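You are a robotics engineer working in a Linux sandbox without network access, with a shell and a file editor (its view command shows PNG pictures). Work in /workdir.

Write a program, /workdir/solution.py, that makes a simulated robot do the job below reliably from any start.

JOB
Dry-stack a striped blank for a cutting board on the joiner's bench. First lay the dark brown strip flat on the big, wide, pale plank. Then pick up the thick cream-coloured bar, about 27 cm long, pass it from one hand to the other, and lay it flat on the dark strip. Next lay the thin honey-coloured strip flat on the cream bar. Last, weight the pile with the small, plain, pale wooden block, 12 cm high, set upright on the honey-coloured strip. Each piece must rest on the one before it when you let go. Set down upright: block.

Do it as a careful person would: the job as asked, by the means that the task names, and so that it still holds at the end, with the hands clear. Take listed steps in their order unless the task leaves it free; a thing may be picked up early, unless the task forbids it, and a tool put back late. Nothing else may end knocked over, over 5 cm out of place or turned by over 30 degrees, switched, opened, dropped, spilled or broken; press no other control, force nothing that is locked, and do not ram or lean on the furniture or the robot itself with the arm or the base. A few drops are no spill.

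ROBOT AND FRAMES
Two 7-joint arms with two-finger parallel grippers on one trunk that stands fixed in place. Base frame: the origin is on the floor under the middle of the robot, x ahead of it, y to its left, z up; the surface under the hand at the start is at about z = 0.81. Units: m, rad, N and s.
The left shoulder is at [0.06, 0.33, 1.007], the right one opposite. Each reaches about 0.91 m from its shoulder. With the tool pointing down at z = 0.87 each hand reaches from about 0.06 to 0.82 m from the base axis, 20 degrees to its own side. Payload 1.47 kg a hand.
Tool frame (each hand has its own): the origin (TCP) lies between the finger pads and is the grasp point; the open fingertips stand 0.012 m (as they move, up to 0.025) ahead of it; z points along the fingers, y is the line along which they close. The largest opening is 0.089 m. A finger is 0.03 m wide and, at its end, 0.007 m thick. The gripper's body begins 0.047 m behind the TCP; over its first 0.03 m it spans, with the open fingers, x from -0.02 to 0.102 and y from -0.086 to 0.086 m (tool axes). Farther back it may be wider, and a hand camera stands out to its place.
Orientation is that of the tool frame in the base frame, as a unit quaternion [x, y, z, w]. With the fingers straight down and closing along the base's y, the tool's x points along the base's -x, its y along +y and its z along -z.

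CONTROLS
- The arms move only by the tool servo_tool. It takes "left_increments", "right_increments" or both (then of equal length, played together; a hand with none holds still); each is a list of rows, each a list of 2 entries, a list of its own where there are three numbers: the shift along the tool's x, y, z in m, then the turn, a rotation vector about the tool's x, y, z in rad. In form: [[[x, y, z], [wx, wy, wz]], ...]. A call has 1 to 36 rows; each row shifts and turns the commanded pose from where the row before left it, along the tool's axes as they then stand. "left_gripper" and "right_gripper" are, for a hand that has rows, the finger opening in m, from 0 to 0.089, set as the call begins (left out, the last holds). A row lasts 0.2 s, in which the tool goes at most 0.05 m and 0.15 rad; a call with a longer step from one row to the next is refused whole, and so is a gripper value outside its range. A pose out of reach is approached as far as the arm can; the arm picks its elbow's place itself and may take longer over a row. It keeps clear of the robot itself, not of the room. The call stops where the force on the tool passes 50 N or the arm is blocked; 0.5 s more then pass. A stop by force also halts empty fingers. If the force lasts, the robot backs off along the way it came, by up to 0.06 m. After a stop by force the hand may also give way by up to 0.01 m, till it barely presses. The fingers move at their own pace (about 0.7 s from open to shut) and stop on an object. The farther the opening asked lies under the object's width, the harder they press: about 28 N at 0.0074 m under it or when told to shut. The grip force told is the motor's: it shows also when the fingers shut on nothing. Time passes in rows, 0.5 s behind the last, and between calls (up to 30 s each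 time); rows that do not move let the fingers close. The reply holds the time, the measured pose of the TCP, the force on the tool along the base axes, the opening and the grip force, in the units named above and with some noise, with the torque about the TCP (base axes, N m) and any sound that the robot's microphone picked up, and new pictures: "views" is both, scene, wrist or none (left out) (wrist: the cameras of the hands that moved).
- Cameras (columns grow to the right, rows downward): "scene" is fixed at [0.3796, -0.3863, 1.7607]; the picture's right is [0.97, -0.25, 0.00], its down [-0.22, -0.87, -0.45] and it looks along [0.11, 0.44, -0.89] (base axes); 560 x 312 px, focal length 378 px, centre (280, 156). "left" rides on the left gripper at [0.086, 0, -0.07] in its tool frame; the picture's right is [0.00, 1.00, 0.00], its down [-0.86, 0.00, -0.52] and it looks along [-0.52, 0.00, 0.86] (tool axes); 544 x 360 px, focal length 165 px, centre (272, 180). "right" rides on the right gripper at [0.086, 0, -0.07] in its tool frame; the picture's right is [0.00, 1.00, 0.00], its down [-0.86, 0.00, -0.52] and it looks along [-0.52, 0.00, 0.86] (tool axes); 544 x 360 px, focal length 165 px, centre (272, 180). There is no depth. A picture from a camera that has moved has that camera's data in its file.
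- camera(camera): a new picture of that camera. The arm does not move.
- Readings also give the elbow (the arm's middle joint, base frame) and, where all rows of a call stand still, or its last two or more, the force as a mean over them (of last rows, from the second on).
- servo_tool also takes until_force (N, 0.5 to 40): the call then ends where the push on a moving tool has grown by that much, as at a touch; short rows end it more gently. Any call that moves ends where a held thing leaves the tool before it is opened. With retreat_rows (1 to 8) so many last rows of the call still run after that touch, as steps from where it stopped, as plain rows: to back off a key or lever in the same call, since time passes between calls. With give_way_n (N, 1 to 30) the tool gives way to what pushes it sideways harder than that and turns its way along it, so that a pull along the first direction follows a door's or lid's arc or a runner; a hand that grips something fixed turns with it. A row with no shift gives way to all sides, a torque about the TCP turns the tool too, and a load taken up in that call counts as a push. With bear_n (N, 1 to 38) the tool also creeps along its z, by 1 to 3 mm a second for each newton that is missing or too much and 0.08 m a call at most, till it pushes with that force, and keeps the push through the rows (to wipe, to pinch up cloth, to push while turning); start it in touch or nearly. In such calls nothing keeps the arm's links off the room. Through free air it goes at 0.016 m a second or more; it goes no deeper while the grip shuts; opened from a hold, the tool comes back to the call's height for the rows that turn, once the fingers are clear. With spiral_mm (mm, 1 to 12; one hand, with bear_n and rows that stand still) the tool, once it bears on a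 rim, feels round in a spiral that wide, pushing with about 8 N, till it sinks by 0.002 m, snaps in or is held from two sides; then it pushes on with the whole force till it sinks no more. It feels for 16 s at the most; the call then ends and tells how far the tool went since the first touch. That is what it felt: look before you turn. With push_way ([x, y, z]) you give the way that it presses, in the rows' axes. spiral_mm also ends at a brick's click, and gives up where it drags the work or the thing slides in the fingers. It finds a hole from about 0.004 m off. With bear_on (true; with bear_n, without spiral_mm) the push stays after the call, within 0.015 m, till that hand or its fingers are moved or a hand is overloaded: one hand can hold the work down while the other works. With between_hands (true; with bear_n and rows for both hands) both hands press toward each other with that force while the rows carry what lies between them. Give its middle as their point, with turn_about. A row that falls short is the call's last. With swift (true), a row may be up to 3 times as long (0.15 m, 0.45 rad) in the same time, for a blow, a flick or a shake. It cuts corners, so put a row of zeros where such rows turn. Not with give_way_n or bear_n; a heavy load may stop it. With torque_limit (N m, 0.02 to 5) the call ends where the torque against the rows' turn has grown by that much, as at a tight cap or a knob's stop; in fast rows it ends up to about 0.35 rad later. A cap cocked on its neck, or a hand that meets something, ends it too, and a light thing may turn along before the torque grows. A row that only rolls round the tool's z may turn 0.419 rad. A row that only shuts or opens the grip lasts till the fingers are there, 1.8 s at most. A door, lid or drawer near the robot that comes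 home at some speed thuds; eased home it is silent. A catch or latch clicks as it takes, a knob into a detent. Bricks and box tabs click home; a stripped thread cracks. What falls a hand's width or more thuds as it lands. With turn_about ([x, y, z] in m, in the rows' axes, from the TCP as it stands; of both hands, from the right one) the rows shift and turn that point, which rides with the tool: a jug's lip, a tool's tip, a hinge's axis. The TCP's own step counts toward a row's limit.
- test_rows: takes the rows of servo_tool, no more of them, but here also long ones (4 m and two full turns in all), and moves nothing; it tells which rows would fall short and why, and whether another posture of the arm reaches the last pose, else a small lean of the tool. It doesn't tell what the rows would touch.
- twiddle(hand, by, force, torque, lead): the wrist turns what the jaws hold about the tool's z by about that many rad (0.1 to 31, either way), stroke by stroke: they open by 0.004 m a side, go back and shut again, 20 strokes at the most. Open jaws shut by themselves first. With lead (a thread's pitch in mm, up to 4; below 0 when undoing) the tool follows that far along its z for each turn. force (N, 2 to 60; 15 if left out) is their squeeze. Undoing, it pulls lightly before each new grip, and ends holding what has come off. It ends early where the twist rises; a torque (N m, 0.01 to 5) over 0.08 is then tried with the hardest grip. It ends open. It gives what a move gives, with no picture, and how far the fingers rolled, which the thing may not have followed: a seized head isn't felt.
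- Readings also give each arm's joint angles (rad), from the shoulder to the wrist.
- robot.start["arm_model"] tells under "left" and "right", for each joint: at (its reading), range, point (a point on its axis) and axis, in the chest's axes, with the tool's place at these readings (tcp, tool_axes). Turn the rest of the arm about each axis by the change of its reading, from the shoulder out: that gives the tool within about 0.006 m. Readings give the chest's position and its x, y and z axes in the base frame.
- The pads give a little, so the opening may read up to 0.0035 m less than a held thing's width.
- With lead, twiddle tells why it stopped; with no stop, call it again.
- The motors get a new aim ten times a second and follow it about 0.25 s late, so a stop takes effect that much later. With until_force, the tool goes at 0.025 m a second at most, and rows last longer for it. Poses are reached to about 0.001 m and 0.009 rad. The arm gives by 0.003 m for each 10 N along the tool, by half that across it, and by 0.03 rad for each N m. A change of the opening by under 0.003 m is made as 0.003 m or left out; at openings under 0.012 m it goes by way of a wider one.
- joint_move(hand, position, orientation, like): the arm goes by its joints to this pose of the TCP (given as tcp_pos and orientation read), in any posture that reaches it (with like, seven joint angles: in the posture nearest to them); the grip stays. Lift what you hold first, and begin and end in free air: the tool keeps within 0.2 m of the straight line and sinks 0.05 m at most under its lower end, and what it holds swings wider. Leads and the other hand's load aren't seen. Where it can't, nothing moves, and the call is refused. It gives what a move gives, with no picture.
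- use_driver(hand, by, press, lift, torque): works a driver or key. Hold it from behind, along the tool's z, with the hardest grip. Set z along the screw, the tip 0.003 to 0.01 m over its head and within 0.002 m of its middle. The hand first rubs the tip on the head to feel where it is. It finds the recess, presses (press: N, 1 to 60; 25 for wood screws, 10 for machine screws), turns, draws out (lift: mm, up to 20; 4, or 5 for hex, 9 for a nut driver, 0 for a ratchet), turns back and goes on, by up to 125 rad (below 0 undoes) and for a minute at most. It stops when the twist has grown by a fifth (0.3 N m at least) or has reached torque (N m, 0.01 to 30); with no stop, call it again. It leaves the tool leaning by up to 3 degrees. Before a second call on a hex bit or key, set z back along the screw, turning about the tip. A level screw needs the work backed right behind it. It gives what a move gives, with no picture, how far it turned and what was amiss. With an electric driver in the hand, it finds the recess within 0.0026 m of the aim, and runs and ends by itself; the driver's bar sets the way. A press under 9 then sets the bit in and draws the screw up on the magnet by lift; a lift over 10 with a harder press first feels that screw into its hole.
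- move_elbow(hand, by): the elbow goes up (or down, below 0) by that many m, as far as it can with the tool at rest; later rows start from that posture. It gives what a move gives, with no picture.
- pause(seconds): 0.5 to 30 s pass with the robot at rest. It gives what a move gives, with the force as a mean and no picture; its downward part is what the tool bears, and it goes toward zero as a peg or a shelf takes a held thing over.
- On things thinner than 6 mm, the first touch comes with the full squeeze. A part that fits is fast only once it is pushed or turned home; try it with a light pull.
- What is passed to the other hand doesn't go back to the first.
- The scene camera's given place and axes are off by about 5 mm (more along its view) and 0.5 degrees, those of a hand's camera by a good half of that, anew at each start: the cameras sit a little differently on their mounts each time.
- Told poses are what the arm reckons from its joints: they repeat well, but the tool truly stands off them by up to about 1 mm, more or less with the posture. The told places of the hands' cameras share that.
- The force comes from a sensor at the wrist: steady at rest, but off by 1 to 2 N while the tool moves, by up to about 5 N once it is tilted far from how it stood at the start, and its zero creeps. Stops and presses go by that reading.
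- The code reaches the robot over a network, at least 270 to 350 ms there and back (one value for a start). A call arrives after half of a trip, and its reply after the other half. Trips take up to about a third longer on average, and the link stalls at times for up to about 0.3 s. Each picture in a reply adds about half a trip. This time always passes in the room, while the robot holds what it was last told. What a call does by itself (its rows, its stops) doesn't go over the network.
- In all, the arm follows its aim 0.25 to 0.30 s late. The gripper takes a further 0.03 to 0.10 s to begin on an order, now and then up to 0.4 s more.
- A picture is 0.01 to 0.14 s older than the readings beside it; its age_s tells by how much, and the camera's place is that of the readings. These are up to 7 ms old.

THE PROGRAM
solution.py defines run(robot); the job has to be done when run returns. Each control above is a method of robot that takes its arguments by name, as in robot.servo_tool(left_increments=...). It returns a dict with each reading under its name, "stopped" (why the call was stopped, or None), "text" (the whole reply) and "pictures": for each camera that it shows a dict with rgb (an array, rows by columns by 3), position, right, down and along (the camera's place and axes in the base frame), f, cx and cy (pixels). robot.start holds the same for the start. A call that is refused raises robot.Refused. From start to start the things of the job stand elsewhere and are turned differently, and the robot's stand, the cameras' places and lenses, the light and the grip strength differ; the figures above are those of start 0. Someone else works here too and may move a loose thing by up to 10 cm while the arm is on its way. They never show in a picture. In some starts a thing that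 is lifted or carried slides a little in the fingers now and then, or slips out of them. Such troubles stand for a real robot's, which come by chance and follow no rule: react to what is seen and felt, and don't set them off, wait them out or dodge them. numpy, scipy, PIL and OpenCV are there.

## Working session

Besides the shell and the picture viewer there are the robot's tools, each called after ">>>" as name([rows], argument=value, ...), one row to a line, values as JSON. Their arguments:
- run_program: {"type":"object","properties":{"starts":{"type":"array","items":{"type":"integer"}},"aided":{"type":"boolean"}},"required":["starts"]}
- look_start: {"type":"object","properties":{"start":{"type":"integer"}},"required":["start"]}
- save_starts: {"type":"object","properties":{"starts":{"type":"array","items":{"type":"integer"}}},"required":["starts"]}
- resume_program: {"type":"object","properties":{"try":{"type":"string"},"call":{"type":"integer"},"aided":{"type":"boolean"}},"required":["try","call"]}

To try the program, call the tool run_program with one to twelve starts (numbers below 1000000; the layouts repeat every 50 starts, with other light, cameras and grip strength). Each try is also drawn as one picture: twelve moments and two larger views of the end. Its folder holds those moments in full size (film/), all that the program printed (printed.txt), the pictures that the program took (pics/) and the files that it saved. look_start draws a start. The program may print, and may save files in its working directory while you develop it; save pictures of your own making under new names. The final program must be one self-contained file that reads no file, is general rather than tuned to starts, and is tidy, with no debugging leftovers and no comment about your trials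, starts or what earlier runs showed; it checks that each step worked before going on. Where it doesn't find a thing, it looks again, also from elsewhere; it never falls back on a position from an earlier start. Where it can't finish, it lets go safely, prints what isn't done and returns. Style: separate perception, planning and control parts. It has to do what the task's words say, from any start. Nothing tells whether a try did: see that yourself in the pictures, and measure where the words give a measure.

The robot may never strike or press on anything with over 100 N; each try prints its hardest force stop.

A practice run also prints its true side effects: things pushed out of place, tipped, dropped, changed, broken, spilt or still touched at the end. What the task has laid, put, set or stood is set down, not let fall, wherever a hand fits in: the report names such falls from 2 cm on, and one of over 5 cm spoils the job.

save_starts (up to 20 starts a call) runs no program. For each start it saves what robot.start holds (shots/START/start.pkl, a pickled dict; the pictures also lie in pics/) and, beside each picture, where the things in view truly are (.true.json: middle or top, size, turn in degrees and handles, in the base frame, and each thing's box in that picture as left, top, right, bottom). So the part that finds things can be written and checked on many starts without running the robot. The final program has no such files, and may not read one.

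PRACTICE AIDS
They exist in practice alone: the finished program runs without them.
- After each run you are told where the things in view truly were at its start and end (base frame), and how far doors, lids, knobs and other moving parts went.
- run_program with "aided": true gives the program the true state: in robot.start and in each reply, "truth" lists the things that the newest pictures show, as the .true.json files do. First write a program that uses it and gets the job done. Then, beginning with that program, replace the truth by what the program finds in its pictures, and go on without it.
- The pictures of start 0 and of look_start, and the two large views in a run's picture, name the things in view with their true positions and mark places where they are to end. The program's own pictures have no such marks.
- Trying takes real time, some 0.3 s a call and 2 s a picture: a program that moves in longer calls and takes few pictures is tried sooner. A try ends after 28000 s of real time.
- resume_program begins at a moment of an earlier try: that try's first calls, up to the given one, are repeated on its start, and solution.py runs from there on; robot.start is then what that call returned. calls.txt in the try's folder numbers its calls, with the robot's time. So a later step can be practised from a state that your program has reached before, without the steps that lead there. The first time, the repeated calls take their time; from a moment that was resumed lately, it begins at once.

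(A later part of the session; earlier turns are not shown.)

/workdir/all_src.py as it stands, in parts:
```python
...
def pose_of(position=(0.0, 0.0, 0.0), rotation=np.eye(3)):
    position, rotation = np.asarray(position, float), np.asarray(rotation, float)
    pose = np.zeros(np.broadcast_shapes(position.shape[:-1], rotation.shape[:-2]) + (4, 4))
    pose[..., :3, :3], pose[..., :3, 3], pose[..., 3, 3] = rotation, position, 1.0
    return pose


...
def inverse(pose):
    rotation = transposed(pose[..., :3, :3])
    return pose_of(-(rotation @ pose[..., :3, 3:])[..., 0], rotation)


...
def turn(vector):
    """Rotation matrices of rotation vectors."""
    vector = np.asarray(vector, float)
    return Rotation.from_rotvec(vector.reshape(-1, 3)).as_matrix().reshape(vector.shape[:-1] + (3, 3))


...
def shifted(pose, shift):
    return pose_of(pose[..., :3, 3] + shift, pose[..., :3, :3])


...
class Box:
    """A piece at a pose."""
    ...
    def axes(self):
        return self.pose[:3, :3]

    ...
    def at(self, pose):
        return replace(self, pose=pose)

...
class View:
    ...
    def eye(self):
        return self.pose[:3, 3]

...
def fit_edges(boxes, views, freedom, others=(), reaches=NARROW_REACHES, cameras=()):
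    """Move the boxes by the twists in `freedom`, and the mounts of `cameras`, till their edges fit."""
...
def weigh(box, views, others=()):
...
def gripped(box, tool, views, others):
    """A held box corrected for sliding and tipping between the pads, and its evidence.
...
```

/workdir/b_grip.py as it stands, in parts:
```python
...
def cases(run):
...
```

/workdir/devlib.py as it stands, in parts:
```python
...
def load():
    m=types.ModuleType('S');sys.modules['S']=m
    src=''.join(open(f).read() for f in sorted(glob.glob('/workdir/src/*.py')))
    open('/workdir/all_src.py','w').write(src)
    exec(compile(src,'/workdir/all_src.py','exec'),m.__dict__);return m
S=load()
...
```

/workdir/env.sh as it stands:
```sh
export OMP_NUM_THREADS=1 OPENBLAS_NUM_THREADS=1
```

View /workdir/v/a.png

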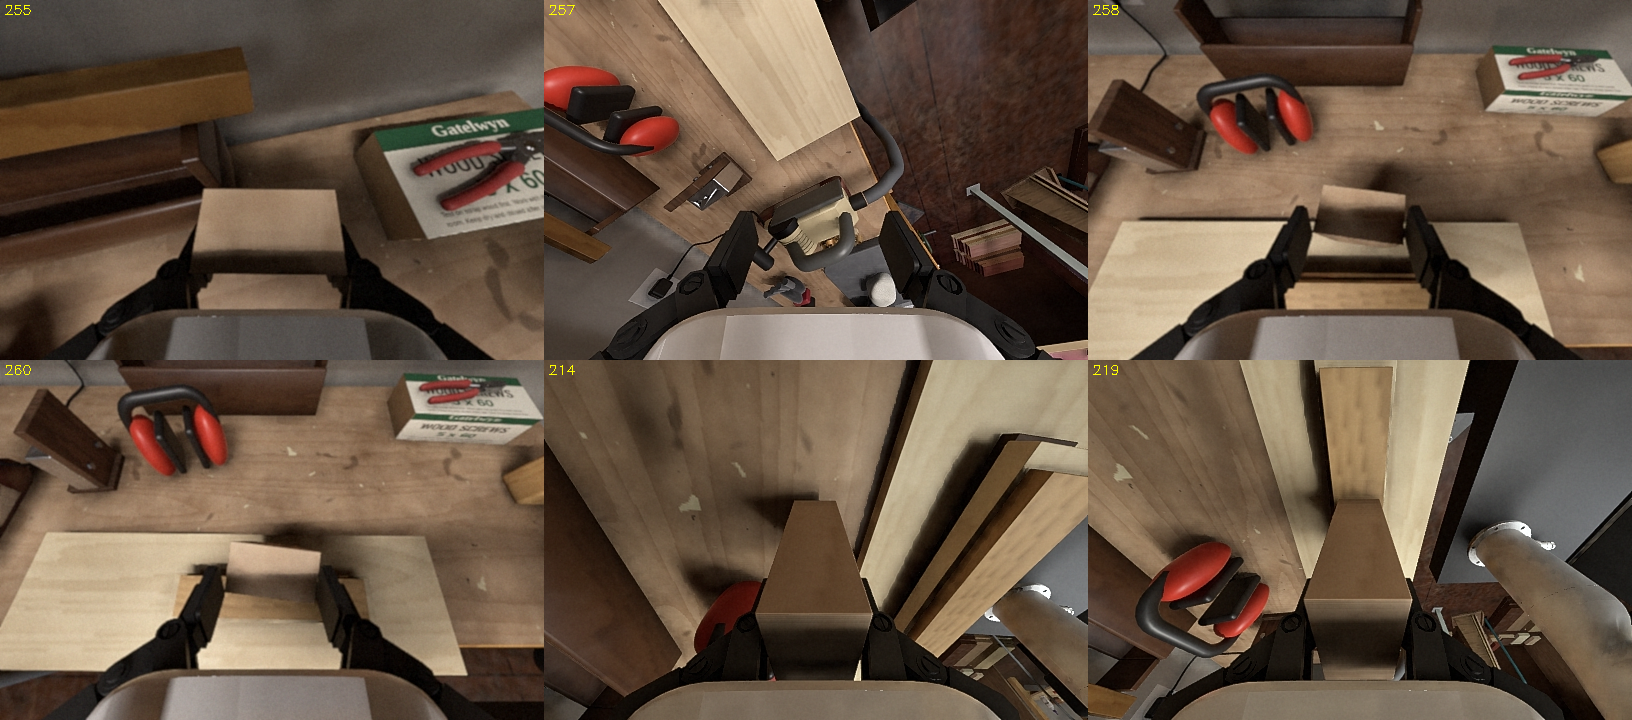

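```bash
cd /workdir && cat > b_grip2.py <<'E'
"""Store, for every logged grip check, the fits from many starts."""
from b_grip import *
from itertools import product
out=[]
for run in sys.argv[2:]:
    for n,h,box,t,vs,oth,th,txt in cases(run):
        if th is None or np.linalg.norm(box.centre-th['centre'])>.08: continue
        b0,e0=S.gripped(box,t,vs,oth)
        across,lengthwise=t[:3,1],box.axes[:,np.argmax(box.half)]
        sideways,play=np.cross(across,lengthwise),0.01 if box.piece is S.BLOCK else 0.001
        freedom=np.kron(np.eye(2),[across,lengthwise,sideways])*[[0.002],[play],[0.01],[0.15],[0.02],[0.02]]
        F=[]
        grid=product(np.arange(0,.061,.01),(0,-.15,.15,-.3,.3)) if box.piece is S.BLOCK else product((0,.008,.016),(0,-.08,.08,-.16,.16,-.24,.24,-.32,.32))
        for sink,tip in grid:
            pose=S.shifted(t@S.pose_of(rotation=S.turn([0,tip,0]))@S.inverse(t)@box.pose,-sink*S.UP)
            b,=S.fit_edges([box.at(pose)],vs,freedom,oth);e=S.weigh(b,vs,oth)
            F.append((sink,tip,b.pose,(e.edges,e.tint,e.seen,e.score)))
        out.append(dict(run=run,n=n,h=h,piece=box.piece.name,belief=box.pose,tool=t,th=th,old=(b0.pose,(e0.edges,e0.tint,e0.seen,e0.score)),F=F,txt=txt,nv=len(vs)))
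    pickle.dump(out,open(f'v/grip{sys.argv[1]}.pkl','wb'))
E
. ./env.sh; R=$(ls runs | grep -E '^01[5-8]|013_start11'); A=$(echo "$R" | awk 'NR%2==0'); B=$(echo "$R" | awk 'NR%2==1'); (timeout 560 python3 b_grip2.py 0 $A & timeout 560 python3 b_grip2.py 1 $B; wait) 2>&1 | tail
```

```text
(no output)
```

```bash
cd /workdir && cat > x_grip.py <<'E'
from devlib import *
P={p.name:p for p in S.PILE}
D=pickle.load(open('v/grip0.pkl','rb'))+pickle.load(open('v/grip1.pkl','rb'))
def bad(pose,c):
    b=S.Box(P[c['piece']],pose);d=b.centre-c['th']['centre'];t=c['th'].get('tilt') or 0;t=min(t,180-t)
    if b.piece is not S.BLOCK: d=d-(d@b.axes[:,0])*b.axes[:,0]
    return np.linalg.norm(d)*1e3,np.degrees(b.tilt)-t
def show(pose,e,c): return '%4.1fmm %+5.1fdeg e%.2f t%.2f s%.2f =%.2f'%(*bad(pose,c),*e)
print(len(D),len({c['run'] for c in D}))
for c in D:
    op,oe=c['old'];best=max(c['F'],key=lambda f:f[3][3]);o=bad(op if oe[3]>.17 else c['belief'],c)
    if best[3][3]>1.15*oe[3] or o[0]>6 or abs(o[1])>4.5:
        tr=min(c['F'],key=lambda f:bad(f[2],c)[0]+abs(bad(f[2],c)[1]))
        print(c['run'][:3],c['run'][9:].ljust(3),str(c['n']).ljust(3),c['piece'][:5],c['nv'],'old',show(op,oe,c),'| best %.2f %+.2f'%best[:2],show(*best[2:],c),'| near',show(*tr[2:],c))
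E
. ./env.sh; python3 x_grip.py
```

```text
675 41
015 16  69  cream 2 old  2.5mm  -0.5deg e0.27 t0.70 s0.80 =0.27 | best 0.01 +0.00  1.1mm  +0.5deg e0.33 t0.70 s0.80 =0.33 | near  1.1mm  +0.5deg e0.33 t0.70 s0.80 =0.33
015 16  83  cream 2 old  3.9mm  -1.0deg e0.39 t0.77 s0.62 =0.39 | best 0.01 -0.08  1.7mm  +0.7deg e0.55 t0.74 s0.64 =0.55 | near  1.4mm  +0.5deg e0.52 t0.74 s0.62 =0.52
015 16  85  cream 1 old  4.9mm  -1.2deg e0.44 t0.79 s0.64 =0.44 | best 0.00 -0.08  1.0mm  +0.6deg e0.54 t0.75 s0.65 =0.54 | near  0.9mm  +0.4deg e0.50 t0.75 s0.62 =0.50
015 19  41  dark  2 old  0.3mm  +0.2deg e0.38 t0.71 s0.62 =0.38 | best 0.01 +0.16  0.8mm  +0.6deg e0.47 t0.70 s0.61 =0.47 | near  0.3mm  +0.2deg e0.38 t0.71 s0.62 =0.38
015 19  85  cream 1 old  5.1mm  +1.6deg e0.44 t0.80 s0.80 =0.44 | best 0.02 +0.00  1.0mm  +0.1deg e0.56 t0.67 s0.80 =0.54 | near  1.0mm  +0.1deg e0.56 t0.67 s0.80 =0.54
015 19  104 honey 1 old  1.4mm  +2.2deg e0.40 t0.49 s0.36 =0.27 | best 0.01 +0.16  2.6mm  +1.6deg e0.68 t0.50 s0.38 =0.47 | near  1.3mm  +0.1deg e0.48 t0.49 s0.33 =0.32
015 19  107 honey 2 old  1.1mm  -0.1deg e0.35 t0.45 s0.35 =0.22 | best 0.01 +0.16  0.2mm  -0.6deg e0.60 t0.44 s0.36 =0.38 | near  0.2mm  -0.3deg e0.48 t0.45 s0.36 =0.31
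015 19  115 honey 1 old  0.9mm  +1.6deg e0.41 t0.44 s0.33 =0.25 | best 0.00 +0.16  2.1mm  +1.0deg e0.71 t0.45 s0.36 =0.46 | near  1.0mm  +0.2deg e0.42 t0.45 s0.32 =0.26
015 19  137 block 2 old  0.6mm  +0.3deg e0.47 t0.36 s0.17 =0.20 | best 0.05 -0.15 49.0mm  +9.2deg e0.26 t0.62 s0.53 =0.24 | near  0.7mm  +0.2deg e0.48 t0.36 s0.07 =0.18
015 21  69  cream 2 old  1.6mm  +1.6deg e0.37 t0.71 s0.78 =0.37 | best 0.01 +0.08  1.6mm  +0.3deg e0.43 t0.73 s0.78 =0.43 | near  1.3mm  +0.4deg e0.43 t0.73 s0.78 =0.43
015 21  85  cream 1 old  6.0mm  +1.2deg e0.39 t0.78 s0.61 =0.39 | best 0.00 -0.08  0.1mm  +0.6deg e0.53 t0.72 s0.61 =0.53 | near  0.1mm  +0.6deg e0.52 t0.72 s0.62 =0.52
015 24  164 cream 2 old  1.9mm  -1.1deg e0.42 t0.69 s0.77 =0.41 | best 0.01 +0.08  0.7mm  -0.5deg e0.61 t0.67 s0.78 =0.59 | near  0.7mm  -0.5deg e0.61 t0.67 s0.78 =0.59
015 31  41  dark  2 old  0.4mm  +0.2deg e0.45 t0.71 s0.61 =0.45 | best 0.01 -0.08  0.6mm  +0.3deg e0.54 t0.71 s0.58 =0.54 | near  0.4mm  +0.2deg e0.45 t0.71 s0.61 =0.45
015 31  131 block 2 old 14.0mm  -1.8deg e0.43 t0.92 s0.40 =0.38 | best 0.01 +0.00 13.9mm  -1.5deg e0.43 t0.92 s0.40 =0.39 | near  2.3mm  -1.9deg e0.45 t0.92 s0.30 =0.36
016 103 81  dark  2 old  1.4mm  -0.5deg e0.40 t0.60 s0.68 =0.36 | best 0.02 +0.00  1.4mm  -0.1deg e0.47 t0.60 s0.68 =0.42 | near  1.4mm  -0.0deg e0.39 t0.61 s0.68 =0.36
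016 103 83  dark  1 old  6.3mm  +0.6deg e0.57 t0.63 s0.45 =0.50 | best 0.02 -0.16  2.0mm  -0.2deg e0.69 t0.62 s0.50 =0.64 | near  1.9mm  +0.0deg e0.71 t0.62 s0.47 =0.63
016 103 103 cream 1 old 19.1mm  -2.9deg e0.04 t0.30 s0.80 =0.02 | best 0.02 +0.08  1.7mm  -0.2deg e0.47 t0.65 s0.88 =0.45 | near  1.4mm  -0.4deg e0.47 t0.66 s0.86 =0.45
016 103 285 cream 1 old  2.4mm  +1.8deg e0.46 t0.78 s0.32 =0.38 | best 0.02 +0.08  1.3mm  +0.3deg e0.55 t0.76 s0.36 =0.48 | near  1.3mm  +0.3deg e0.55 t0.76 s0.36 =0.48
016 103 328 cream 1 old  9.9mm  +1.5deg e0.64 t0.80 s0.26 =0.49 | best 0.00 +0.00  9.9mm  +1.5deg e0.64 t0.80 s0.26 =0.49 | near  0.9mm  +0.2deg e0.51 t0.78 s0.32 =0.42
016 103 333 cream 1 old  5.2mm  +0.0deg e0.39 t0.75 s0.30 =0.31 | best 0.02 +0.00  0.8mm  +0.7deg e0.51 t0.74 s0.32 =0.42 | near  0.8mm  +0.0deg e0.48 t0.73 s0.32 =0.40
016 17  69  cream 2 old  2.5mm  -0.5deg e0.40 t0.74 s0.66 =0.40 | best 0.01 +0.00  1.2mm  +0.1deg e0.47 t0.75 s0.66 =0.47 | near  1.1mm  -0.1deg e0.40 t0.75 s0.66 =0.40
016 17  172 block 1 old 11.4mm  +0.3deg e0.53 t0.07 s0.20 =0.14 | best 0.02 +0.00 19.5mm  +0.7deg e0.44 t0.12 s0.40 =0.16 | near  2.4mm  +0.4deg e0.58 t0.06 s0.03 =0.11
016 33  108 cream 2 old  2.4mm  +0.2deg e0.47 t0.78 s0.80 =0.47 | best 0.00 -0.08  1.1mm  +0.1deg e0.58 t0.80 s0.78 =0.58 | near  1.1mm  +0.1deg e0.58 t0.80 s0.78 =0.58
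016 35  87  dark  1 old  8.1mm  +1.1deg e0.65 t0.67 s0.30 =0.50 | best 0.00 +0.00  8.1mm  +1.1deg e0.65 t0.67 s0.30 =0.50 | near  2.0mm  +5.7deg e0.39 t0.62 s0.38 =0.31
016 35  155 cream 2 old  4.3mm  -1.9deg e0.42 t0.71 s0.81 =0.42 | best 0.00 +0.08  2.3mm  -0.9deg e0.51 t0.70 s0.81 =0.51 | near  2.0mm  +0.7deg e0.37 t0.71 s0.81 =0.37
016 35  393 block 1 old  9.4mm  -0.2deg e0.32 t0.71 s0.45 =0.30 | best 0.01 +0.00  1.9mm  -0.2deg e0.45 t0.60 s0.60 =0.41 | near  1.9mm  -0.2deg e0.45 t0.60 s0.60 =0.41
016 37  195 cream 1 old  0.5mm  +0.4deg e0.40 t0.45 s0.66 =0.30 | best 0.01 +0.32 19.4mm +18.4deg e0.45 t0.48 s0.66 =0.35 | near  0.5mm  +0.4deg e0.40 t0.45 s0.66 =0.30
016 37  261 cream 1 old  3.4mm  +0.8deg e0.43 t0.76 s0.66 =0.43 | best 0.00 -0.08  0.5mm  +0.3deg e0.57 t0.71 s0.80 =0.57 | near  0.5mm  +0.3deg e0.57 t0.71 s0.80 =0.57
016 37  349 block 1 old  6.3mm  +1.2deg e0.56 t0.17 s0.03 =0.14 | best 0.05 +0.30 48.5mm  +9.1deg e0.38 t0.60 s0.50 =0.34 | near  1.5mm  +0.4deg e0.52 t0.11 s0.03 =0.11
016 37  392 block 1 old  0.4mm  +0.5deg e0.57 t0.15 s0.03 =0.14 | best 0.03 +0.00 28.0mm  +0.2deg e0.40 t0.37 s0.20 =0.19 | near  0.4mm  +0.5deg e0.57 t0.15 s0.03 =0.14
016 37  395 block 2 old  1.3mm  +0.6deg e0.48 t0.15 s0.03 =0.12 | best 0.03 -0.15 28.0mm  +6.6deg e0.29 t0.48 s0.50 =0.23 | near  1.3mm  +0.6deg e0.48 t0.15 s0.03 =0.12
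016 37  397 block 1 old  2.0mm  +0.3deg e0.58 t0.21 s0.03 =0.16 | best 0.03 -0.15 27.2mm  +0.2deg e0.40 t0.43 s0.30 =0.24 | near  1.9mm  +0.2deg e0.58 t0.21 s0.03 =0.16
017 153 300 block 1 old 10.5mm  +0.5deg e0.42 t0.50 s0.10 =0.20 | best 0.04 +0.00 25.5mm  +0.7deg e0.39 t0.47 s0.30 =0.24 | near  2.6mm  +0.8deg e0.48 t0.12 s0.07 =0.12
017 153 303 block 2 old  7.1mm  +1.9deg e0.58 t0.78 s0.10 =0.35 | best 0.00 +0.00  7.1mm  +1.9deg e0.58 t0.78 s0.10 =0.35 | near  2.2mm  +0.1deg e0.55 t0.28 s0.07 =0.18
017 17  38  dark  1 old  2.7mm  +0.5deg e0.48 t0.58 s0.62 =0.42 | best 0.01 -0.24  2.6mm  +0.6deg e0.66 t0.58 s0.50 =0.58 | near  2.6mm  +0.5deg e0.65 t0.58 s0.50 =0.57
017 17  41  dark  2 old  2.9mm  -0.8deg e0.41 t0.74 s0.61 =0.41 | best 0.01 -0.16  2.8mm  -0.8deg e0.58 t0.75 s0.61 =0.58 | near  0.6mm  +2.4deg e0.45 t0.75 s0.51 =0.45
017 17  43  dark  1 old  3.0mm  -0.8deg e0.59 t0.71 s0.54 =0.59 | best 0.01 -0.16  3.0mm  -0.8deg e0.72 t0.72 s0.50 =0.72 | near  0.5mm  +1.1deg e0.50 t0.71 s0.58 =0.50
017 17  180 block 1 old  3.3mm  +0.3deg e0.63 t0.05 s0.07 =0.13 | best 0.02 +0.00 19.9mm  +0.7deg e0.37 t0.16 s0.40 =0.15 | near  2.4mm  +0.1deg e0.63 t0.05 s0.07 =0.13
018 200 128 block 1 old  1.6mm  +0.1deg e0.59 t0.29 s0.33 =0.29 | best 0.02 -0.30 32.7mm +17.5deg e0.43 t0.85 s0.47 =0.41 | near  1.6mm  +0.1deg e0.59 t0.29 s0.33 =0.29
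018 202 145 honey 2 old  6.2mm  +1.1deg e0.58 t0.39 s0.39 =0.36 | best 0.00 +0.00  6.2mm  +1.1deg e0.58 t0.39 s0.39 =0.36 | near  2.5mm  +0.1deg e0.58 t0.38 s0.36 =0.34
018 202 169 block 2 old  6.5mm  +2.0deg e0.53 t0.36 s0.47 =0.34 | best 0.00 +0.00  6.5mm  +2.0deg e0.53 t0.36 s0.47 =0.34 | near  2.1mm  +0.3deg e0.46 t0.39 s0.47 =0.30
018 207 128 block 1 old  6.0mm  +1.6deg e0.53 t0.27 s0.03 =0.16 | best 0.04 +0.00 38.5mm  +0.8deg e0.33 t0.56 s0.40 =0.25 | near  1.3mm  +0.2deg e0.60 t0.12 s0.03 =0.13
018 207 131 block 2 old  4.9mm  +0.9deg e0.58 t0.15 s0.03 =0.14 | best 0.04 +0.00 37.1mm  +0.5deg e0.37 t0.45 s0.40 =0.25 | near  0.6mm  +0.7deg e0.56 t0.09 s0.03 =0.12
018 207 133 block 1 old 15.6mm  +1.0deg e0.44 t0.25 s0.13 =0.15 | best 0.04 -0.15 36.6mm  +0.3deg e0.47 t0.52 s0.40 =0.35 | near  1.5mm  +0.4deg e0.61 t0.12 s0.03 =0.14
018 212 163 block 2 old  1.1mm  +0.2deg e0.46 t0.47 s0.43 =0.33 | best 0.01 -0.30 13.5mm +10.9deg e0.39 t0.70 s0.47 =0.38 | near  1.1mm  +0.2deg e0.46 t0.47 s0.43 =0.33
013 11  43  dark  1 old  4.9mm  +3.3deg e0.46 t0.66 s0.64 =0.44 | best 0.00 -0.24  1.9mm  +0.3deg e0.71 t0.68 s0.53 =0.69 | near  1.7mm  +0.1deg e0.68 t0.67 s0.50 =0.66
013 11  345 block 2 old  1.6mm  -0.5deg e0.60 t0.50 s0.00 =0.24 | best 0.00 +0.30  6.3mm  +9.4deg e0.45 t0.50 s0.47 =0.35 | near  1.6mm  -0.5deg e0.60 t0.50 s0.00 =0.24
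013 11  347 block 1 old 63.4mm -18.9deg e0.28 t0.50 s0.40 =0.20 | best 0.03 -0.30 46.1mm  -0.9deg e0.43 t0.50 s0.47 =0.33 | near 30.8mm  -0.5deg e0.25 t0.50 s0.70 =0.20
015 18  66  cream 2 old  6.8mm  -3.1deg e0.08 t0.56 s0.64 =0.07 | best 0.01 +0.08  0.8mm  +0.3deg e0.47 t0.73 s0.64 =0.47 | near  0.8mm  +0.3deg e0.47 t0.73 s0.64 =0.47
015 18  69  cream 2 old  9.2mm  -4.6deg e0.25 t0.55 s0.80 =0.22 | best 0.01 +0.08  0.2mm  -0.4deg e0.41 t0.67 s0.76 =0.39 | near  0.2mm  -0.4deg e0.41 t0.67 s0.76 =0.39
015 18  73  cream 2 old  3.7mm  -2.0deg e0.29 t0.63 s0.81 =0.26 | best 0.01 +0.08  0.6mm  +0.0deg e0.46 t0.64 s0.81 =0.44 | near  0.6mm  +0.0deg e0.46 t0.64 s0.81 =0.44
015 18  83  cream 2 old  3.1mm  -0.6deg e0.34 t0.73 s0.78 =0.34 | best 0.00 -0.08  0.2mm  +0.0deg e0.60 t0.70 s0.78 =0.59 | near  0.1mm  -0.1deg e0.50 t0.70 s0.78 =0.50
015 18  85  cream 1 old 10.7mm  +0.9deg e0.24 t0.81 s0.80 =0.24 | best 0.02 +0.08  0.9mm  -0.5deg e0.51 t0.68 s0.80 =0.50 | near  0.3mm  +0.0deg e0.49 t0.68 s0.80 =0.48
015 18  131 block 2 old  5.7mm  +3.0deg e0.37 t0.46 s0.47 =0.27 | best 0.04 +0.00 33.8mm  +1.8deg e0.32 t0.90 s0.47 =0.31 | near  1.4mm  +0.3deg e0.42 t0.38 s0.37 =0.25
015 18  139 block 1 old  0.5mm  -0.0deg e0.43 t0.45 s0.33 =0.27 | best 0.03 +0.15 34.9mm  -2.1deg e0.36 t0.92 s0.47 =0.35 | near  0.5mm  -0.0deg e0.43 t0.45 s0.33 =0.27
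015 20  137 block 2 old  0.8mm  +0.6deg e0.48 t0.24 s0.03 =0.14 | best 0.04 -0.30 33.9mm +18.8deg e0.32 t0.58 s0.53 =0.28 | near  0.8mm  +0.6deg e0.48 t0.24 s0.03 =0.14
015 20  145 block 1 old  3.1mm  +0.3deg e0.62 t0.21 s0.07 =0.18 | best 0.03 -0.15 26.5mm  +0.2deg e0.33 t0.57 s0.50 =0.29 | near  2.4mm  +0.2deg e0.63 t0.20 s0.07 =0.18
015 27  108 honey 1 old  1.0mm  -0.7deg e0.42 t0.64 s0.59 =0.40 | best 0.01 +0.00  1.0mm  -0.5deg e0.48 t0.65 s0.76 =0.46 | near  1.3mm  -0.1deg e0.39 t0.63 s0.61 =0.36
015 27  127 block 1 old  1.5mm  +0.3deg e0.47 t0.36 s0.03 =0.16 | best 0.04 -0.30 31.0mm +17.6deg e0.29 t0.76 s0.53 =0.29 | near  1.5mm  +0.3deg e0.47 t0.36 s0.03 =0.16
015 27  130 block 2 old  1.0mm  +0.4deg e0.53 t0.33 s0.07 =0.19 | best 0.05 -0.30 38.6mm +16.8deg e0.35 t0.70 s0.53 =0.35 | near  1.0mm  +0.4deg e0.53 t0.33 s0.07 =0.19
015 27  132 block 1 old  1.3mm  +0.2deg e0.55 t0.33 s0.03 =0.19 | best 0.05 +0.00 46.9mm  +0.5deg e0.35 t0.71 s0.47 =0.34 | near  2.0mm  +0.3deg e0.56 t0.21 s0.03 =0.15
015 6   148 honey 2 old  3.8mm  -1.9deg e0.37 t0.33 s0.73 =0.23 | best 0.00 +0.08  1.6mm  -0.5deg e0.51 t0.50 s0.76 =0.41 | near  1.6mm  -0.5deg e0.51 t0.50 s0.76 =0.41
015 6   154 honey 1 old  6.1mm  -1.0deg e0.34 t0.43 s0.71 =0.25 | best 0.00 +0.08  1.5mm  -0.2deg e0.50 t0.51 s0.74 =0.40 | near  1.5mm  -0.2deg e0.50 t0.51 s0.74 =0.40
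016 109 217 block 1 old  9.6mm  -7.8deg e0.62 t0.65 s0.30 =0.47 | best 0.00 -0.30 16.5mm -15.7deg e0.61 t0.71 s0.30 =0.49 | near  2.3mm  -0.1deg e0.64 t0.60 s0.30 =0.46
016 109 221 block 2 old 14.8mm  -2.9deg e0.56 t0.50 s0.00 =0.22 | best 0.05 +0.30 46.6mm +14.9deg e0.43 t0.50 s0.67 =0.35 | near  1.9mm  +2.5deg e0.55 t0.50 s0.00 =0.22
016 109 223 block 1 old  2.2mm  +0.2deg e0.61 t0.50 s0.00 =0.25 | best 0.06 +0.30 58.3mm +15.1deg e0.39 t0.50 s0.50 =0.31 | near  2.6mm  +1.9deg e0.61 t0.50 s0.00 =0.25
016 34  66  cream 2 old  2.0mm  -1.1deg e0.46 t0.76 s0.81 =0.46 | best 0.00 +0.08  0.5mm  -0.3deg e0.53 t0.75 s0.81 =0.53 | near  0.5mm  -0.2deg e0.52 t0.75 s0.81 =0.52
016 34  234 honey 1 old  4.4mm  +0.7deg e0.39 t0.51 s0.55 =0.32 | best 0.01 -0.08  0.3mm  +0.2deg e0.48 t0.48 s0.55 =0.37 | near  0.3mm  +0.2deg e0.48 t0.48 s0.55 =0.37
016 39  85  cream 1 old  2.6mm  -0.9deg e0.33 t0.79 s0.47 =0.32 | best 0.00 +0.08  1.5mm  +5.7deg e0.37 t0.79 s0.50 =0.37 | near  0.7mm  +0.1deg e0.29 t0.81 s0.47 =0.29
017 160 65  cream 2 old  2.0mm  -1.6deg e0.35 t0.76 s0.78 =0.35 | best 0.01 +0.00  1.2mm  -1.0deg e0.47 t0.75 s0.78 =0.47 | near  0.8mm  -0.4deg e0.43 t0.74 s0.78 =0.43
017 160 293 block 1 old  6.5mm  +5.0deg e0.47 t0.68 s0.33 =0.38 | best 0.00 -0.15  6.5mm  +6.0deg e0.47 t0.68 s0.33 =0.39 | near  6.5mm  +6.0deg e0.47 t0.68 s0.33 =0.39
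018 201 192 cream 2 old 10.5mm -10.1deg e0.13 t0.49 s0.81 =0.10 | best 0.00 +0.16  1.4mm  -0.8deg e0.47 t0.71 s0.78 =0.47 | near  1.2mm  -0.7deg e0.46 t0.71 s0.78 =0.46
018 201 195 cream 2 old  8.4mm -10.6deg e0.28 t0.66 s0.82 =0.27 | best 0.00 +0.16  1.1mm  -0.6deg e0.51 t0.71 s0.78 =0.51 | near  0.8mm  -0.4deg e0.50 t0.71 s0.78 =0.50
018 201 199 cream 2 old  6.9mm -10.4deg e0.23 t0.63 s0.74 =0.22 | best 0.00 +0.16  1.1mm  -0.6deg e0.53 t0.62 s0.78 =0.49 | near  1.0mm  -0.4deg e0.48 t0.62 s0.78 =0.44
018 201 209 cream 2 old  9.1mm -13.0deg e0.09 t0.73 s0.62 =0.09 | best 0.02 -0.32  1.4mm  -0.6deg e0.60 t0.73 s0.66 =0.60 | near  1.4mm  -0.6deg e0.60 t0.73 s0.66 =0.60
018 201 255 cream 1 old  0.4mm  -6.9deg e0.60 t0.80 s0.35 =0.51 | best 0.00 -0.24  0.4mm  -7.0deg e0.60 t0.80 s0.41 =0.55 | near  2.6mm  +1.1deg e0.15 t0.76 s0.61 =0.15
018 205 180 block 2 old  3.4mm  -0.6deg e0.69 t0.42 s0.57 =0.50 | best 0.00 -0.15  8.4mm  +6.0deg e0.77 t0.49 s0.57 =0.61 | near  3.0mm  -0.7deg e0.69 t0.42 s0.57 =0.50
018 208 255 block 1 old  5.8mm  +5.9deg e0.68 t0.69 s0.53 =0.67 | best 0.00 +0.00  5.5mm  +5.6deg e0.68 t0.69 s0.53 =0.67 | near  5.5mm  +5.6deg e0.68 t0.69 s0.53 =0.67
018 208 258 block 2 old 53.4mm  -2.3deg e0.30 t0.64 s0.53 =0.28 | best 0.02 -0.15 35.3mm  +4.7deg e0.40 t0.60 s0.53 =0.36 | near 15.3mm  -0.2deg e0.44 t0.37 s0.73 =0.29
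018 208 260 block 1 old 69.4mm -18.4deg e0.35 t0.55 s0.67 =0.30 | best 0.02 +0.00 39.2mm -16.5deg e0.32 t0.55 s0.57 =0.27 | near 23.8mm  -2.9deg e0.15 t0.28 s0.60 =0.09
018 208 311 block 1 old  8.7mm  -0.0deg e0.46 t0.50 s0.07 =0.21 | best 0.00 +0.15  8.5mm  -0.1deg e0.47 t0.50 s0.07 =0.21 | near  1.0mm  +0.0deg e0.51 t0.22 s0.07 =0.15
018 208 314 block 2 old 10.7mm  -2.7deg e0.44 t0.50 s0.07 =0.20 | best 0.00 +0.15 11.9mm  -1.6deg e0.47 t0.50 s0.07 =0.21 | near  1.1mm  +0.7deg e0.60 t0.14 s0.03 =0.14
018 208 316 block 1 old 11.7mm  -0.9deg e0.45 t0.50 s0.07 =0.21 | best 0.05 +0.00 42.1mm  -0.9deg e0.37 t0.40 s0.40 =0.24 | near  2.4mm  -0.3deg e0.60 t0.16 s0.07 =0.15
018 211 107 honey 2 old  3.5mm  -1.8deg e0.57 t0.81 s0.77 =0.57 | best 0.02 +0.00  1.8mm  +1.2deg e0.67 t0.82 s0.73 =0.67 | near  1.0mm  +0.4deg e0.65 t0.81 s0.77 =0.65
018 211 109 honey 1 old  2.2mm  -1.6deg e0.56 t0.78 s0.76 =0.56 | best 0.01 +0.08  1.2mm  +1.1deg e0.67 t0.79 s0.73 =0.67 | near  0.1mm  +0.3deg e0.67 t0.78 s0.73 =0.67
018 213 150 honey 2 old  4.9mm  -1.2deg e0.40 t0.78 s0.80 =0.40 | best 0.01 +0.00  0.8mm  +0.5deg e0.60 t0.75 s0.80 =0.60 | near  0.8mm  +0.4deg e0.60 t0.75 s0.80 =0.60
018 213 214 block 1 old 12.6mm  +1.4deg e0.46 t0.50 s0.03 =0.20 | best 0.05 -0.15 36.5mm  +0.5deg e0.42 t0.26 s0.50 =0.24 | near  1.7mm  +0.2deg e0.66 t0.14 s0.03 =0.15
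018 213 217 block 2 old 12.4mm  -3.2deg e0.50 t0.50 s0.03 =0.21 | best 0.00 +0.00 12.4mm  -3.2deg e0.50 t0.50 s0.03 =0.21 | near  0.5mm  +0.6deg e0.56 t0.18 s0.03 =0.15
018 213 219 block 1 old 17.6mm  -2.3deg e0.51 t0.50 s0.03 =0.22 | best 0.04 +0.30 26.2mm +14.8deg e0.32 t0.73 s0.37 =0.28 | near  1.8mm  -0.0deg e0.57 t0.40 s0.03 =0.21
```

```bash
cd /workdir && cat > x_grip2.py <<'E'
exec(open('x_grip.py').read().split("print(len(D)")[0])
for c in D:
    B=S.Box(P[c['piece']],c['belief'])
    c['G']=np.array([np.linalg.norm(B.corners-B.at(f[2]).corners,axis=1).mean() for f in c['F']])
    c['E']=np.array([f[3][0] for f in c['F']]);c['Sc']=np.array([f[3][3] for f in c['F']]);c['T']=np.array([f[3][1] for f in c['F']])
    c['bad']=np.array([bad(f[2],c) for f in c['F']])
def stats(name,errs,cs):
    for blk in (0,1):
        e=np.array([x for x,c in zip(errs,cs) if (c['piece']=='block')==blk])
        print(name.ljust(22) if not blk else '',('strip','block')[blk],len(e),'mm: mean %.2f >4:%d >8:%d >15:%d | deg >3:%d >6:%d'%(e[:,0].mean(),*[(e[:,0]>k).sum() for k in (4,8,15)],*[(abs(e[:,1])>k).sum() for k in (3,6)]),end='\n' if blk else '  ')
stats('belief',[bad(c['belief'],c) for c in D],D)
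stats('old',[bad(c['old'][0] if c['old'][1][3]>.17 else c['belief'],c) for c in D],D)
def rule(c,lam,thr,key):
    m=c[key]-lam*c['G'];k=m.argmax()
    return (c['bad'][k] if c['E'][k]>thr else bad(c['belief'],c)),k
for key in ('E','Sc'):
  for lam in (0,1,2,3,5,8):
    stats(f'{key} lam{lam}',[rule(c,lam,.3,key)[0] for c in D],D)
if len(sys.argv)>1:
  for c in D:
    b,k=rule(c,float(sys.argv[1]),.3,'E')
    if b[0]>5 or abs(b[1])>4:
        f=c['F'][k];tr=min(c['F'],key=lambda f:bad(f[2],c)[0]+abs(bad(f[2],c)[1]))
        print(c['run'][:3],c['run'][9:].ljust(3),str(c['n']).ljust(3),c['piece'][:5],c['nv'],'belief %.1f %.1f'%bad(c['belief'],c),'| best %.2f %+.2f'%f[:2],show(*f[2:],c),'| near',show(*tr[2:],c))
E
. ./env.sh; python3 x_grip2.py 3
```

```text
belief                 strip 528 mm: mean 1.93 >4:70 >8:10 >15:1 | deg >3:22 >6:5   block 147 mm: mean 4.24 >4:31 >8:19 >15:4 | deg >3:12 >6:2
old                    strip 528 mm: mean 1.61 >4:32 >8:9 >15:1 | deg >3:10 >6:5   block 147 mm: mean 4.07 >4:22 >8:14 >15:4 | deg >3:7 >6:3
E lam0                 strip 528 mm: mean 1.46 >4:17 >8:6 >15:3 | deg >3:9 >6:6   block 147 mm: mean 4.43 >4:27 >8:13 >15:7 | deg >3:22 >6:14
E lam1                 strip 528 mm: mean 1.37 >4:15 >8:4 >15:1 | deg >3:7 >6:4   block 147 mm: mean 3.92 >4:21 >8:9 >15:5 | deg >3:14 >6:8
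E lam2                 strip 528 mm: mean 1.33 >4:14 >8:3 >15:0 | deg >3:6 >6:3   block 147 mm: mean 3.96 >4:21 >8:8 >15:5 | deg >3:13 >6:7
E lam3                 strip 528 mm: mean 1.32 >4:12 >8:3 >15:0 | deg >3:5 >6:2   block 147 mm: mean 3.91 >4:19 >8:7 >15:5 | deg >3:11 >6:7
E lam5                 strip 528 mm: mean 1.28 >4:9 >8:2 >15:0 | deg >3:3 >6:1   block 147 mm: mean 3.15 >4:20 >8:5 >15:3 | deg >3:10 >6:4
E lam8                 strip 528 mm: mean 1.27 >4:8 >8:2 >15:0 | deg >3:3 >6:1   block 147 mm: mean 3.27 >4:21 >8:8 >15:3 | deg >3:11 >6:3
Sc lam0                strip 528 mm: mean 1.49 >4:18 >8:7 >15:4 | deg >3:10 >6:7   block 147 mm: mean 10.41 >4:61 >8:44 >15:33 | deg >3:37 >6:20
Sc lam1                strip 528 mm: mean 1.37 >4:15 >8:4 >15:1 | deg >3:7 >6:4   block 147 mm: mean 9.22 >4:55 >8:38 >15:28 | deg >3:29 >6:14
Sc lam2                strip 528 mm: mean 1.31 >4:12 >8:2 >15:0 | deg >3:5 >6:2   block 147 mm: mean 7.40 >4:51 >8:31 >15:20 | deg >3:23 >6:9
Sc lam3                strip 528 mm: mean 1.30 >4:10 >8:2 >15:0 | deg >3:4 >6:1   block 147 mm: mean 6.53 >4:44 >8:26 >15:17 | deg >3:19 >6:8
Sc lam5                strip 528 mm: mean 1.28 >4:10 >8:2 >15:0 | deg >3:3 >6:1   block 147 mm: mean 4.60 >4:33 >8:16 >15:8 | deg >3:15 >6:5
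Sc lam8                strip 528 mm: mean 1.27 >4:8 >8:2 >15:0 | deg >3:3 >6:1   block 147 mm: mean 3.87 >4:26 >8:12 >15:4 | deg >3:13 >6:4
016 103 328 cream 1 belief 6.2 0.5 | best 0.00 +0.00  9.9mm  +1.5deg e0.64 t0.80 s0.26 =0.49 | near  0.9mm  +0.2deg e0.51 t0.78 s0.32 =0.42
016 103 331 cream 2 belief 6.9 0.0 | best 0.01 -0.16  5.6mm  +0.6deg e0.73 t0.76 s0.30 =0.58 | near  1.0mm  +0.3deg e0.52 t0.77 s0.32 =0.42
016 17  73  cream 2 belief 5.1 -0.5 | best 0.00 +0.08  7.2mm  +0.1deg e0.37 t0.68 s0.84 =0.37 | near  1.0mm  +0.1deg e0.34 t0.70 s0.69 =0.34
016 35  87  dark  1 belief 6.2 0.6 | best 0.00 +0.00  8.1mm  +1.1deg e0.65 t0.67 s0.30 =0.50 | near  2.0mm  +5.7deg e0.39 t0.62 s0.38 =0.31
017 153 303 block 2 belief 11.6 -0.8 | best 0.00 +0.00  7.1mm  +1.9deg e0.58 t0.78 s0.10 =0.35 | near  2.2mm  +0.1deg e0.55 t0.28 s0.07 =0.18
018 202 121 cream 2 belief 0.6 -0.8 | best 0.00 -0.08  5.6mm  +0.5deg e0.50 t0.81 s0.47 =0.49 | near  3.6mm  +0.2deg e0.39 t0.81 s0.47 =0.38
018 202 169 block 2 belief 3.2 -1.8 | best 0.00 +0.00  6.5mm  +2.0deg e0.53 t0.36 s0.47 =0.34 | near  2.1mm  +0.3deg e0.46 t0.39 s0.47 =0.30
018 207 73  cream 2 belief 1.1 0.4 | best 0.00 +0.32 11.2mm  +7.8deg e0.64 t0.63 s0.59 =0.60 | near  0.7mm  +0.5deg e0.57 t0.69 s0.84 =0.56
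013 11  347 block 1 belief 72.0 -20.5 | best 0.02 -0.15 54.1mm  -4.0deg e0.42 t0.50 s0.17 =0.22 | near 30.8mm  -0.5deg e0.25 t0.50 s0.70 =0.20
016 109 217 block 1 belief 5.7 -3.7 | best 0.00 +0.00  5.2mm  -3.5deg e0.64 t0.62 s0.30 =0.47 | near  2.3mm  -0.1deg e0.64 t0.60 s0.30 =0.46
016 39  83  cream 2 belief 1.2 0.1 | best 0.00 +0.00  6.0mm  +0.8deg e0.53 t0.77 s0.47 =0.51 | near  3.5mm  +0.1deg e0.50 t0.79 s0.47 =0.49
016 39  85  cream 1 belief 1.4 -0.3 | best 0.00 +0.08  1.5mm  +5.7deg e0.37 t0.79 s0.50 =0.37 | near  0.7mm  +0.1deg e0.29 t0.81 s0.47 =0.29
017 160 293 block 1 belief 11.5 0.2 | best 0.00 -0.15  6.5mm  +6.0deg e0.47 t0.68 s0.33 =0.39 | near  6.5mm  +6.0deg e0.47 t0.68 s0.33 =0.39
017 35  220 block 2 belief 13.3 -1.0 | best 0.06 +0.15 64.9mm  +9.8deg e0.69 t0.38 s0.10 =0.28 | near  5.4mm  +3.2deg e0.51 t0.95 s0.67 =0.51
017 35  228 block 1 belief 12.5 1.1 | best 0.06 +0.30 60.2mm +16.6deg e0.68 t0.39 s0.10 =0.28 | near  4.4mm  +0.2deg e0.45 t0.94 s0.73 =0.45
018 201 255 cream 1 belief 0.4 -7.0 | best 0.00 +0.00  0.4mm  -6.9deg e0.60 t0.80 s0.35 =0.51 | near  2.6mm  +1.1deg e0.15 t0.76 s0.61 =0.15
018 201 258 cream 2 belief 2.4 -4.7 | best 0.01 +0.00  0.3mm  -4.3deg e0.65 t0.79 s0.38 =0.57 | near  3.5mm  +0.5deg e0.30 t0.77 s0.58 =0.30
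018 203 133 block 1 belief 0.9 -0.3 | best 0.00 -0.15  6.2mm  +2.1deg e0.49 t0.93 s0.53 =0.49 | near  0.5mm  -0.4deg e0.43 t0.93 s0.53 =0.43
018 205 177 block 1 belief 2.4 0.9 | best 0.00 -0.15  6.9mm  +6.3deg e0.72 t0.55 s0.53 =0.61 | near  2.7mm  +0.7deg e0.66 t0.55 s0.57 =0.56
018 205 180 block 2 belief 2.0 -0.9 | best 0.00 -0.15  8.4mm  +6.0deg e0.77 t0.49 s0.57 =0.61 | near  3.0mm  -0.7deg e0.69 t0.42 s0.57 =0.50
018 208 255 block 1 belief 3.3 3.3 | best 0.01 +0.15  8.5mm  +8.7deg e0.69 t0.61 s0.53 =0.63 | near  5.5mm  +5.6deg e0.68 t0.69 s0.53 =0.67
018 208 258 block 2 belief 51.0 -2.8 | best 0.02 +0.15 30.4mm  +6.9deg e0.61 t0.11 s0.40 =0.23 | near 15.3mm  -0.2deg e0.44 t0.37 s0.73 =0.29
018 208 260 block 1 belief 53.1 -18.3 | best 0.01 +0.00 43.4mm -16.3deg e0.31 t0.53 s0.53 =0.25 | near 23.8mm  -2.9deg e0.15 t0.28 s0.60 =0.09
```

```bash
cd /workdir && cat > b_grip2.py <<'E'
"""Store, for every logged grip check, the fits from many starts."""
from b_grip import *
from itertools import product
out=[]
for run in sys.argv[2:]:
    for n,h,box,t,vs,oth,th,txt in cases(run):
        if th is None or np.linalg.norm(box.centre-th['centre'])>.08: continue
        b0,e0=S.gripped(box,t,vs,oth)
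        across,lengthwise=t[:3,1],box.axes[:,np.argmax(box.half)]
        sideways,play=np.cross(across,lengthwise),0.004 if box.piece is S.BLOCK else 0.001
        freedom=np.kron(np.eye(2),[across,lengthwise,sideways])*[[0.002],[play],[0.004],[0.02],[0.02],[0.02]]
        F=[]
        grid=product(np.arange(0,.061,.008),(0,-.08,.08,-.16,.16,-.32,.32)) if box.piece is S.BLOCK else product((0,.008,.016),(0,-.06,.06,-.12,.12,-.18,.18,-.24,.24))
        for sink,tip in grid:
            pose=S.shifted(t@S.pose_of(rotation=S.turn([0,tip,0]))@S.inverse(t)@box.pose,-sink*S.UP)
            b,=S.fit_edges([box.at(pose)],vs,freedom,oth);e=S.weigh(b,vs,oth)
            F.append((sink,tip,b.pose,(e.edges,e.tint,e.seen,e.score)))
        out.append(dict(run=run,n=n,h=h,piece=box.piece.name,belief=box.pose,tool=t,th=th,old=(b0.pose,(e0.edges,e0.tint,e0.seen,e0.score)),F=F,txt=txt,nv=len(vs)))
    pickle.dump(out,open(f'v/grip{sys.argv[1]}.pkl','wb'))
E
. ./env.sh; R=$(ls runs | grep -E '^01[5-8]|013_start11'); A=$(echo "$R" | awk 'NR%2==0'); B=$(echo "$R" | awk 'NR%2==1'); time (timeout 560 python3 b_grip2.py 0 $A & timeout 560 python3 b_grip2.py 1 $B; wait) 2>&1 | tail; python3 x_grip2.py 4
```

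```text
belief                 strip 528 mm: mean 1.93 >4:70 >8:10 >15:1 | deg >3:22 >6:5   block 147 mm: mean 4.24 >4:31 >8:19 >15:4 | deg >3:12 >6:2
old                    strip 528 mm: mean 1.61 >4:32 >8:9 >15:1 | deg >3:10 >6:5   block 147 mm: mean 4.07 >4:22 >8:14 >15:4 | deg >3:7 >6:3
E lam0                 strip 528 mm: mean 1.30 >4:11 >8:1 >15:0 | deg >3:6 >6:3   block 147 mm: mean 4.23 >4:32 >8:12 >15:5 | deg >3:25 >6:10
E lam1                 strip 528 mm: mean 1.29 >4:10 >8:1 >15:0 | deg >3:6 >6:3   block 147 mm: mean 3.72 >4:28 >8:9 >15:4 | deg >3:21 >6:8
E lam2                 strip 528 mm: mean 1.27 >4:10 >8:1 >15:0 | deg >3:5 >6:2   block 147 mm: mean 3.57 >4:23 >8:7 >15:4 | deg >3:17 >6:6
E lam3                 strip 528 mm: mean 1.28 >4:11 >8:1 >15:0 | deg >3:5 >6:2   block 147 mm: mean 3.64 >4:22 >8:6 >15:4 | deg >3:16 >6:5
E lam5                 strip 528 mm: mean 1.28 >4:11 >8:1 >15:0 | deg >3:4 >6:1   block 147 mm: mean 3.31 >4:23 >8:6 >15:3 | deg >3:14 >6:4
E lam8                 strip 528 mm: mean 1.26 >4:11 >8:1 >15:0 | deg >3:4 >6:1   block 147 mm: mean 3.73 >4:26 >8:11 >15:4 | deg >3:16 >6:4
Sc lam0                strip 528 mm: mean 1.33 >4:13 >8:1 >15:0 | deg >3:7 >6:4   block 147 mm: mean 11.96 >4:65 >8:49 >15:37 | deg >3:39 >6:15
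Sc lam1                strip 528 mm: mean 1.32 >4:13 >8:1 >15:0 | deg >3:6 >6:3   block 147 mm: mean 9.27 >4:57 >8:40 >15:27 | deg >3:31 >6:12
Sc lam2                strip 528 mm: mean 1.30 >4:12 >8:1 >15:0 | deg >3:5 >6:2   block 147 mm: mean 7.62 >4:53 >8:36 >15:20 | deg >3:31 >6:11
Sc lam3                strip 528 mm: mean 1.29 >4:12 >8:1 >15:0 | deg >3:5 >6:2   block 147 mm: mean 6.27 >4:46 >8:27 >15:15 | deg >3:28 >6:8
Sc lam5                strip 528 mm: mean 1.27 >4:12 >8:1 >15:0 | deg >3:4 >6:1   block 147 mm: mean 4.65 >4:36 >8:18 >15:8 | deg >3:18 >6:5
Sc lam8                strip 528 mm: mean 1.25 >4:10 >8:1 >15:0 | deg >3:4 >6:1   block 147 mm: mean 3.93 >4:26 >8:11 >15:5 | deg >3:15 >6:2
016 103 328 cream 1 belief 6.2 0.5 | best 0.00 +0.00  8.8mm  +0.5deg e0.68 t0.80 s0.26 =0.51 | near  1.0mm  +0.0deg e0.51 t0.78 s0.34 =0.43
016 103 331 cream 2 belief 6.9 0.0 | best 0.01 -0.06  6.7mm  +1.6deg e0.70 t0.77 s0.27 =0.54 | near  2.2mm  +1.4deg e0.48 t0.77 s0.31 =0.39
016 17  73  cream 2 belief 5.1 -0.5 | best 0.00 +0.06  7.3mm  -0.3deg e0.41 t0.70 s0.74 =0.41 | near  1.5mm  +0.1deg e0.35 t0.70 s0.69 =0.35
016 35  87  dark  1 belief 6.2 0.6 | best 0.00 +0.00  7.6mm  +1.3deg e0.65 t0.66 s0.30 =0.50 | near  5.3mm  +2.3deg e0.25 t0.65 s0.38 =0.21
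017 153 303 block 2 belief 11.6 -0.8 | best 0.01 +0.08  5.9mm  +3.1deg e0.55 t0.90 s0.10 =0.33 | near  1.6mm  -0.3deg e0.54 t0.33 s0.07 =0.19
018 202 121 cream 2 belief 0.6 -0.8 | best 0.00 -0.06  6.1mm  +1.2deg e0.50 t0.79 s0.47 =0.48 | near  1.2mm  +2.4deg e0.36 t0.81 s0.47 =0.35
018 202 145 honey 2 belief 0.7 -0.6 | best 0.00 -0.06  6.7mm  +1.2deg e0.60 t0.39 s0.38 =0.37 | near  0.8mm  -0.2deg e0.55 t0.38 s0.41 =0.34
018 202 169 block 2 belief 3.2 -1.8 | best 0.00 +0.08  7.0mm  +2.7deg e0.53 t0.36 s0.47 =0.34 | near  1.6mm  +2.3deg e0.42 t0.40 s0.47 =0.28
018 209 176 block 1 belief 1.9 -1.0 | best 0.00 -0.08  5.7mm  +3.5deg e0.48 t0.46 s0.37 =0.32 | near  1.3mm  -0.9deg e0.42 t0.52 s0.37 =0.30
013 11  347 block 1 belief 72.0 -20.5 | best 0.02 -0.32 51.6mm  -2.8deg e0.46 t0.50 s0.40 =0.33 | near 33.0mm  -3.3deg e0.10 t0.50 s0.33 =0.07
016 109 217 block 1 belief 5.7 -3.7 | best 0.00 +0.00  5.5mm  -3.7deg e0.64 t0.62 s0.30 =0.47 | near  2.3mm  -0.7deg e0.62 t0.59 s0.30 =0.45
016 39  83  cream 2 belief 1.2 0.1 | best 0.00 +0.00  5.2mm  +0.4deg e0.52 t0.77 s0.47 =0.51 | near  1.3mm  +2.0deg e0.42 t0.79 s0.47 =0.41
017 122 125 cream 2 belief 1.1 0.3 | best 0.00 -0.06  5.5mm  +1.9deg e0.46 t0.77 s0.47 =0.45 | near  2.8mm  +0.1deg e0.42 t0.78 s0.47 =0.41
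017 122 258 block 1 belief 3.3 0.4 | best 0.00 -0.16 13.0mm  +9.1deg e0.77 t0.25 s0.33 =0.35 | near  3.4mm  +0.4deg e0.62 t0.21 s0.33 =0.26
017 160 293 block 1 belief 11.5 0.2 | best 0.00 -0.08  6.5mm  +4.8deg e0.47 t0.68 s0.33 =0.38 | near  6.5mm  +4.8deg e0.47 t0.68 s0.33 =0.38
017 35  217 block 1 belief 11.2 -1.3 | best 0.00 +0.00 11.2mm  -1.3deg e0.42 t0.68 s0.07 =0.24 | near  2.6mm  -0.6deg e0.45 t0.62 s0.35 =0.36
017 35  220 block 2 belief 13.3 -1.0 | best 0.00 +0.08  6.0mm  +3.7deg e0.51 t0.95 s0.67 =0.51 | near  6.0mm  +3.7deg e0.51 t0.95 s0.67 =0.51
017 35  228 block 1 belief 12.5 1.1 | best 0.00 +0.00  6.2mm  +1.2deg e0.44 t0.94 s0.73 =0.44 | near  5.1mm  +1.6deg e0.44 t0.94 s0.67 =0.44
018 201 255 cream 1 belief 0.4 -7.0 | best 0.00 +0.00  0.4mm  -6.9deg e0.60 t0.80 s0.35 =0.51 | near  1.6mm  -3.6deg e0.44 t0.79 s0.39 =0.39
018 201 258 cream 2 belief 2.4 -4.7 | best 0.01 +0.00  0.4mm  -4.4deg e0.64 t0.79 s0.38 =0.57 | near  0.5mm  -3.7deg e0.56 t0.79 s0.38 =0.50
018 205 180 block 2 belief 2.0 -0.9 | best 0.01 -0.08  6.5mm  +3.4deg e0.78 t0.49 s0.57 =0.62 | near  3.1mm  -1.0deg e0.69 t0.42 s0.57 =0.50
018 205 188 block 1 belief 2.2 0.1 | best 0.01 -0.08  5.7mm  +4.4deg e0.81 t0.56 s0.57 =0.69 | near  2.9mm  +0.0deg e0.73 t0.49 s0.57 =0.57
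018 208 255 block 1 belief 3.3 3.3 | best 0.00 +0.08  7.5mm  +7.7deg e0.69 t0.62 s0.53 =0.64 | near  1.3mm  +1.0deg e0.62 t0.70 s0.53 =0.62
018 208 258 block 2 belief 51.0 -2.8 | best 0.02 +0.16 32.1mm  +6.6deg e0.58 t0.11 s0.40 =0.21 | near  7.1mm  +1.7deg e0.38 t0.26 s0.50 =0.21
018 208 260 block 1 belief 53.1 -18.3 | best 0.00 -0.08 47.8mm -13.3deg e0.31 t0.60 s0.53 =0.28 | near 22.1mm  -1.4deg e0.13 t0.29 s0.60 =0.08
real	5m10.127s
user	9m33.764s
sys	0m13.147s
```

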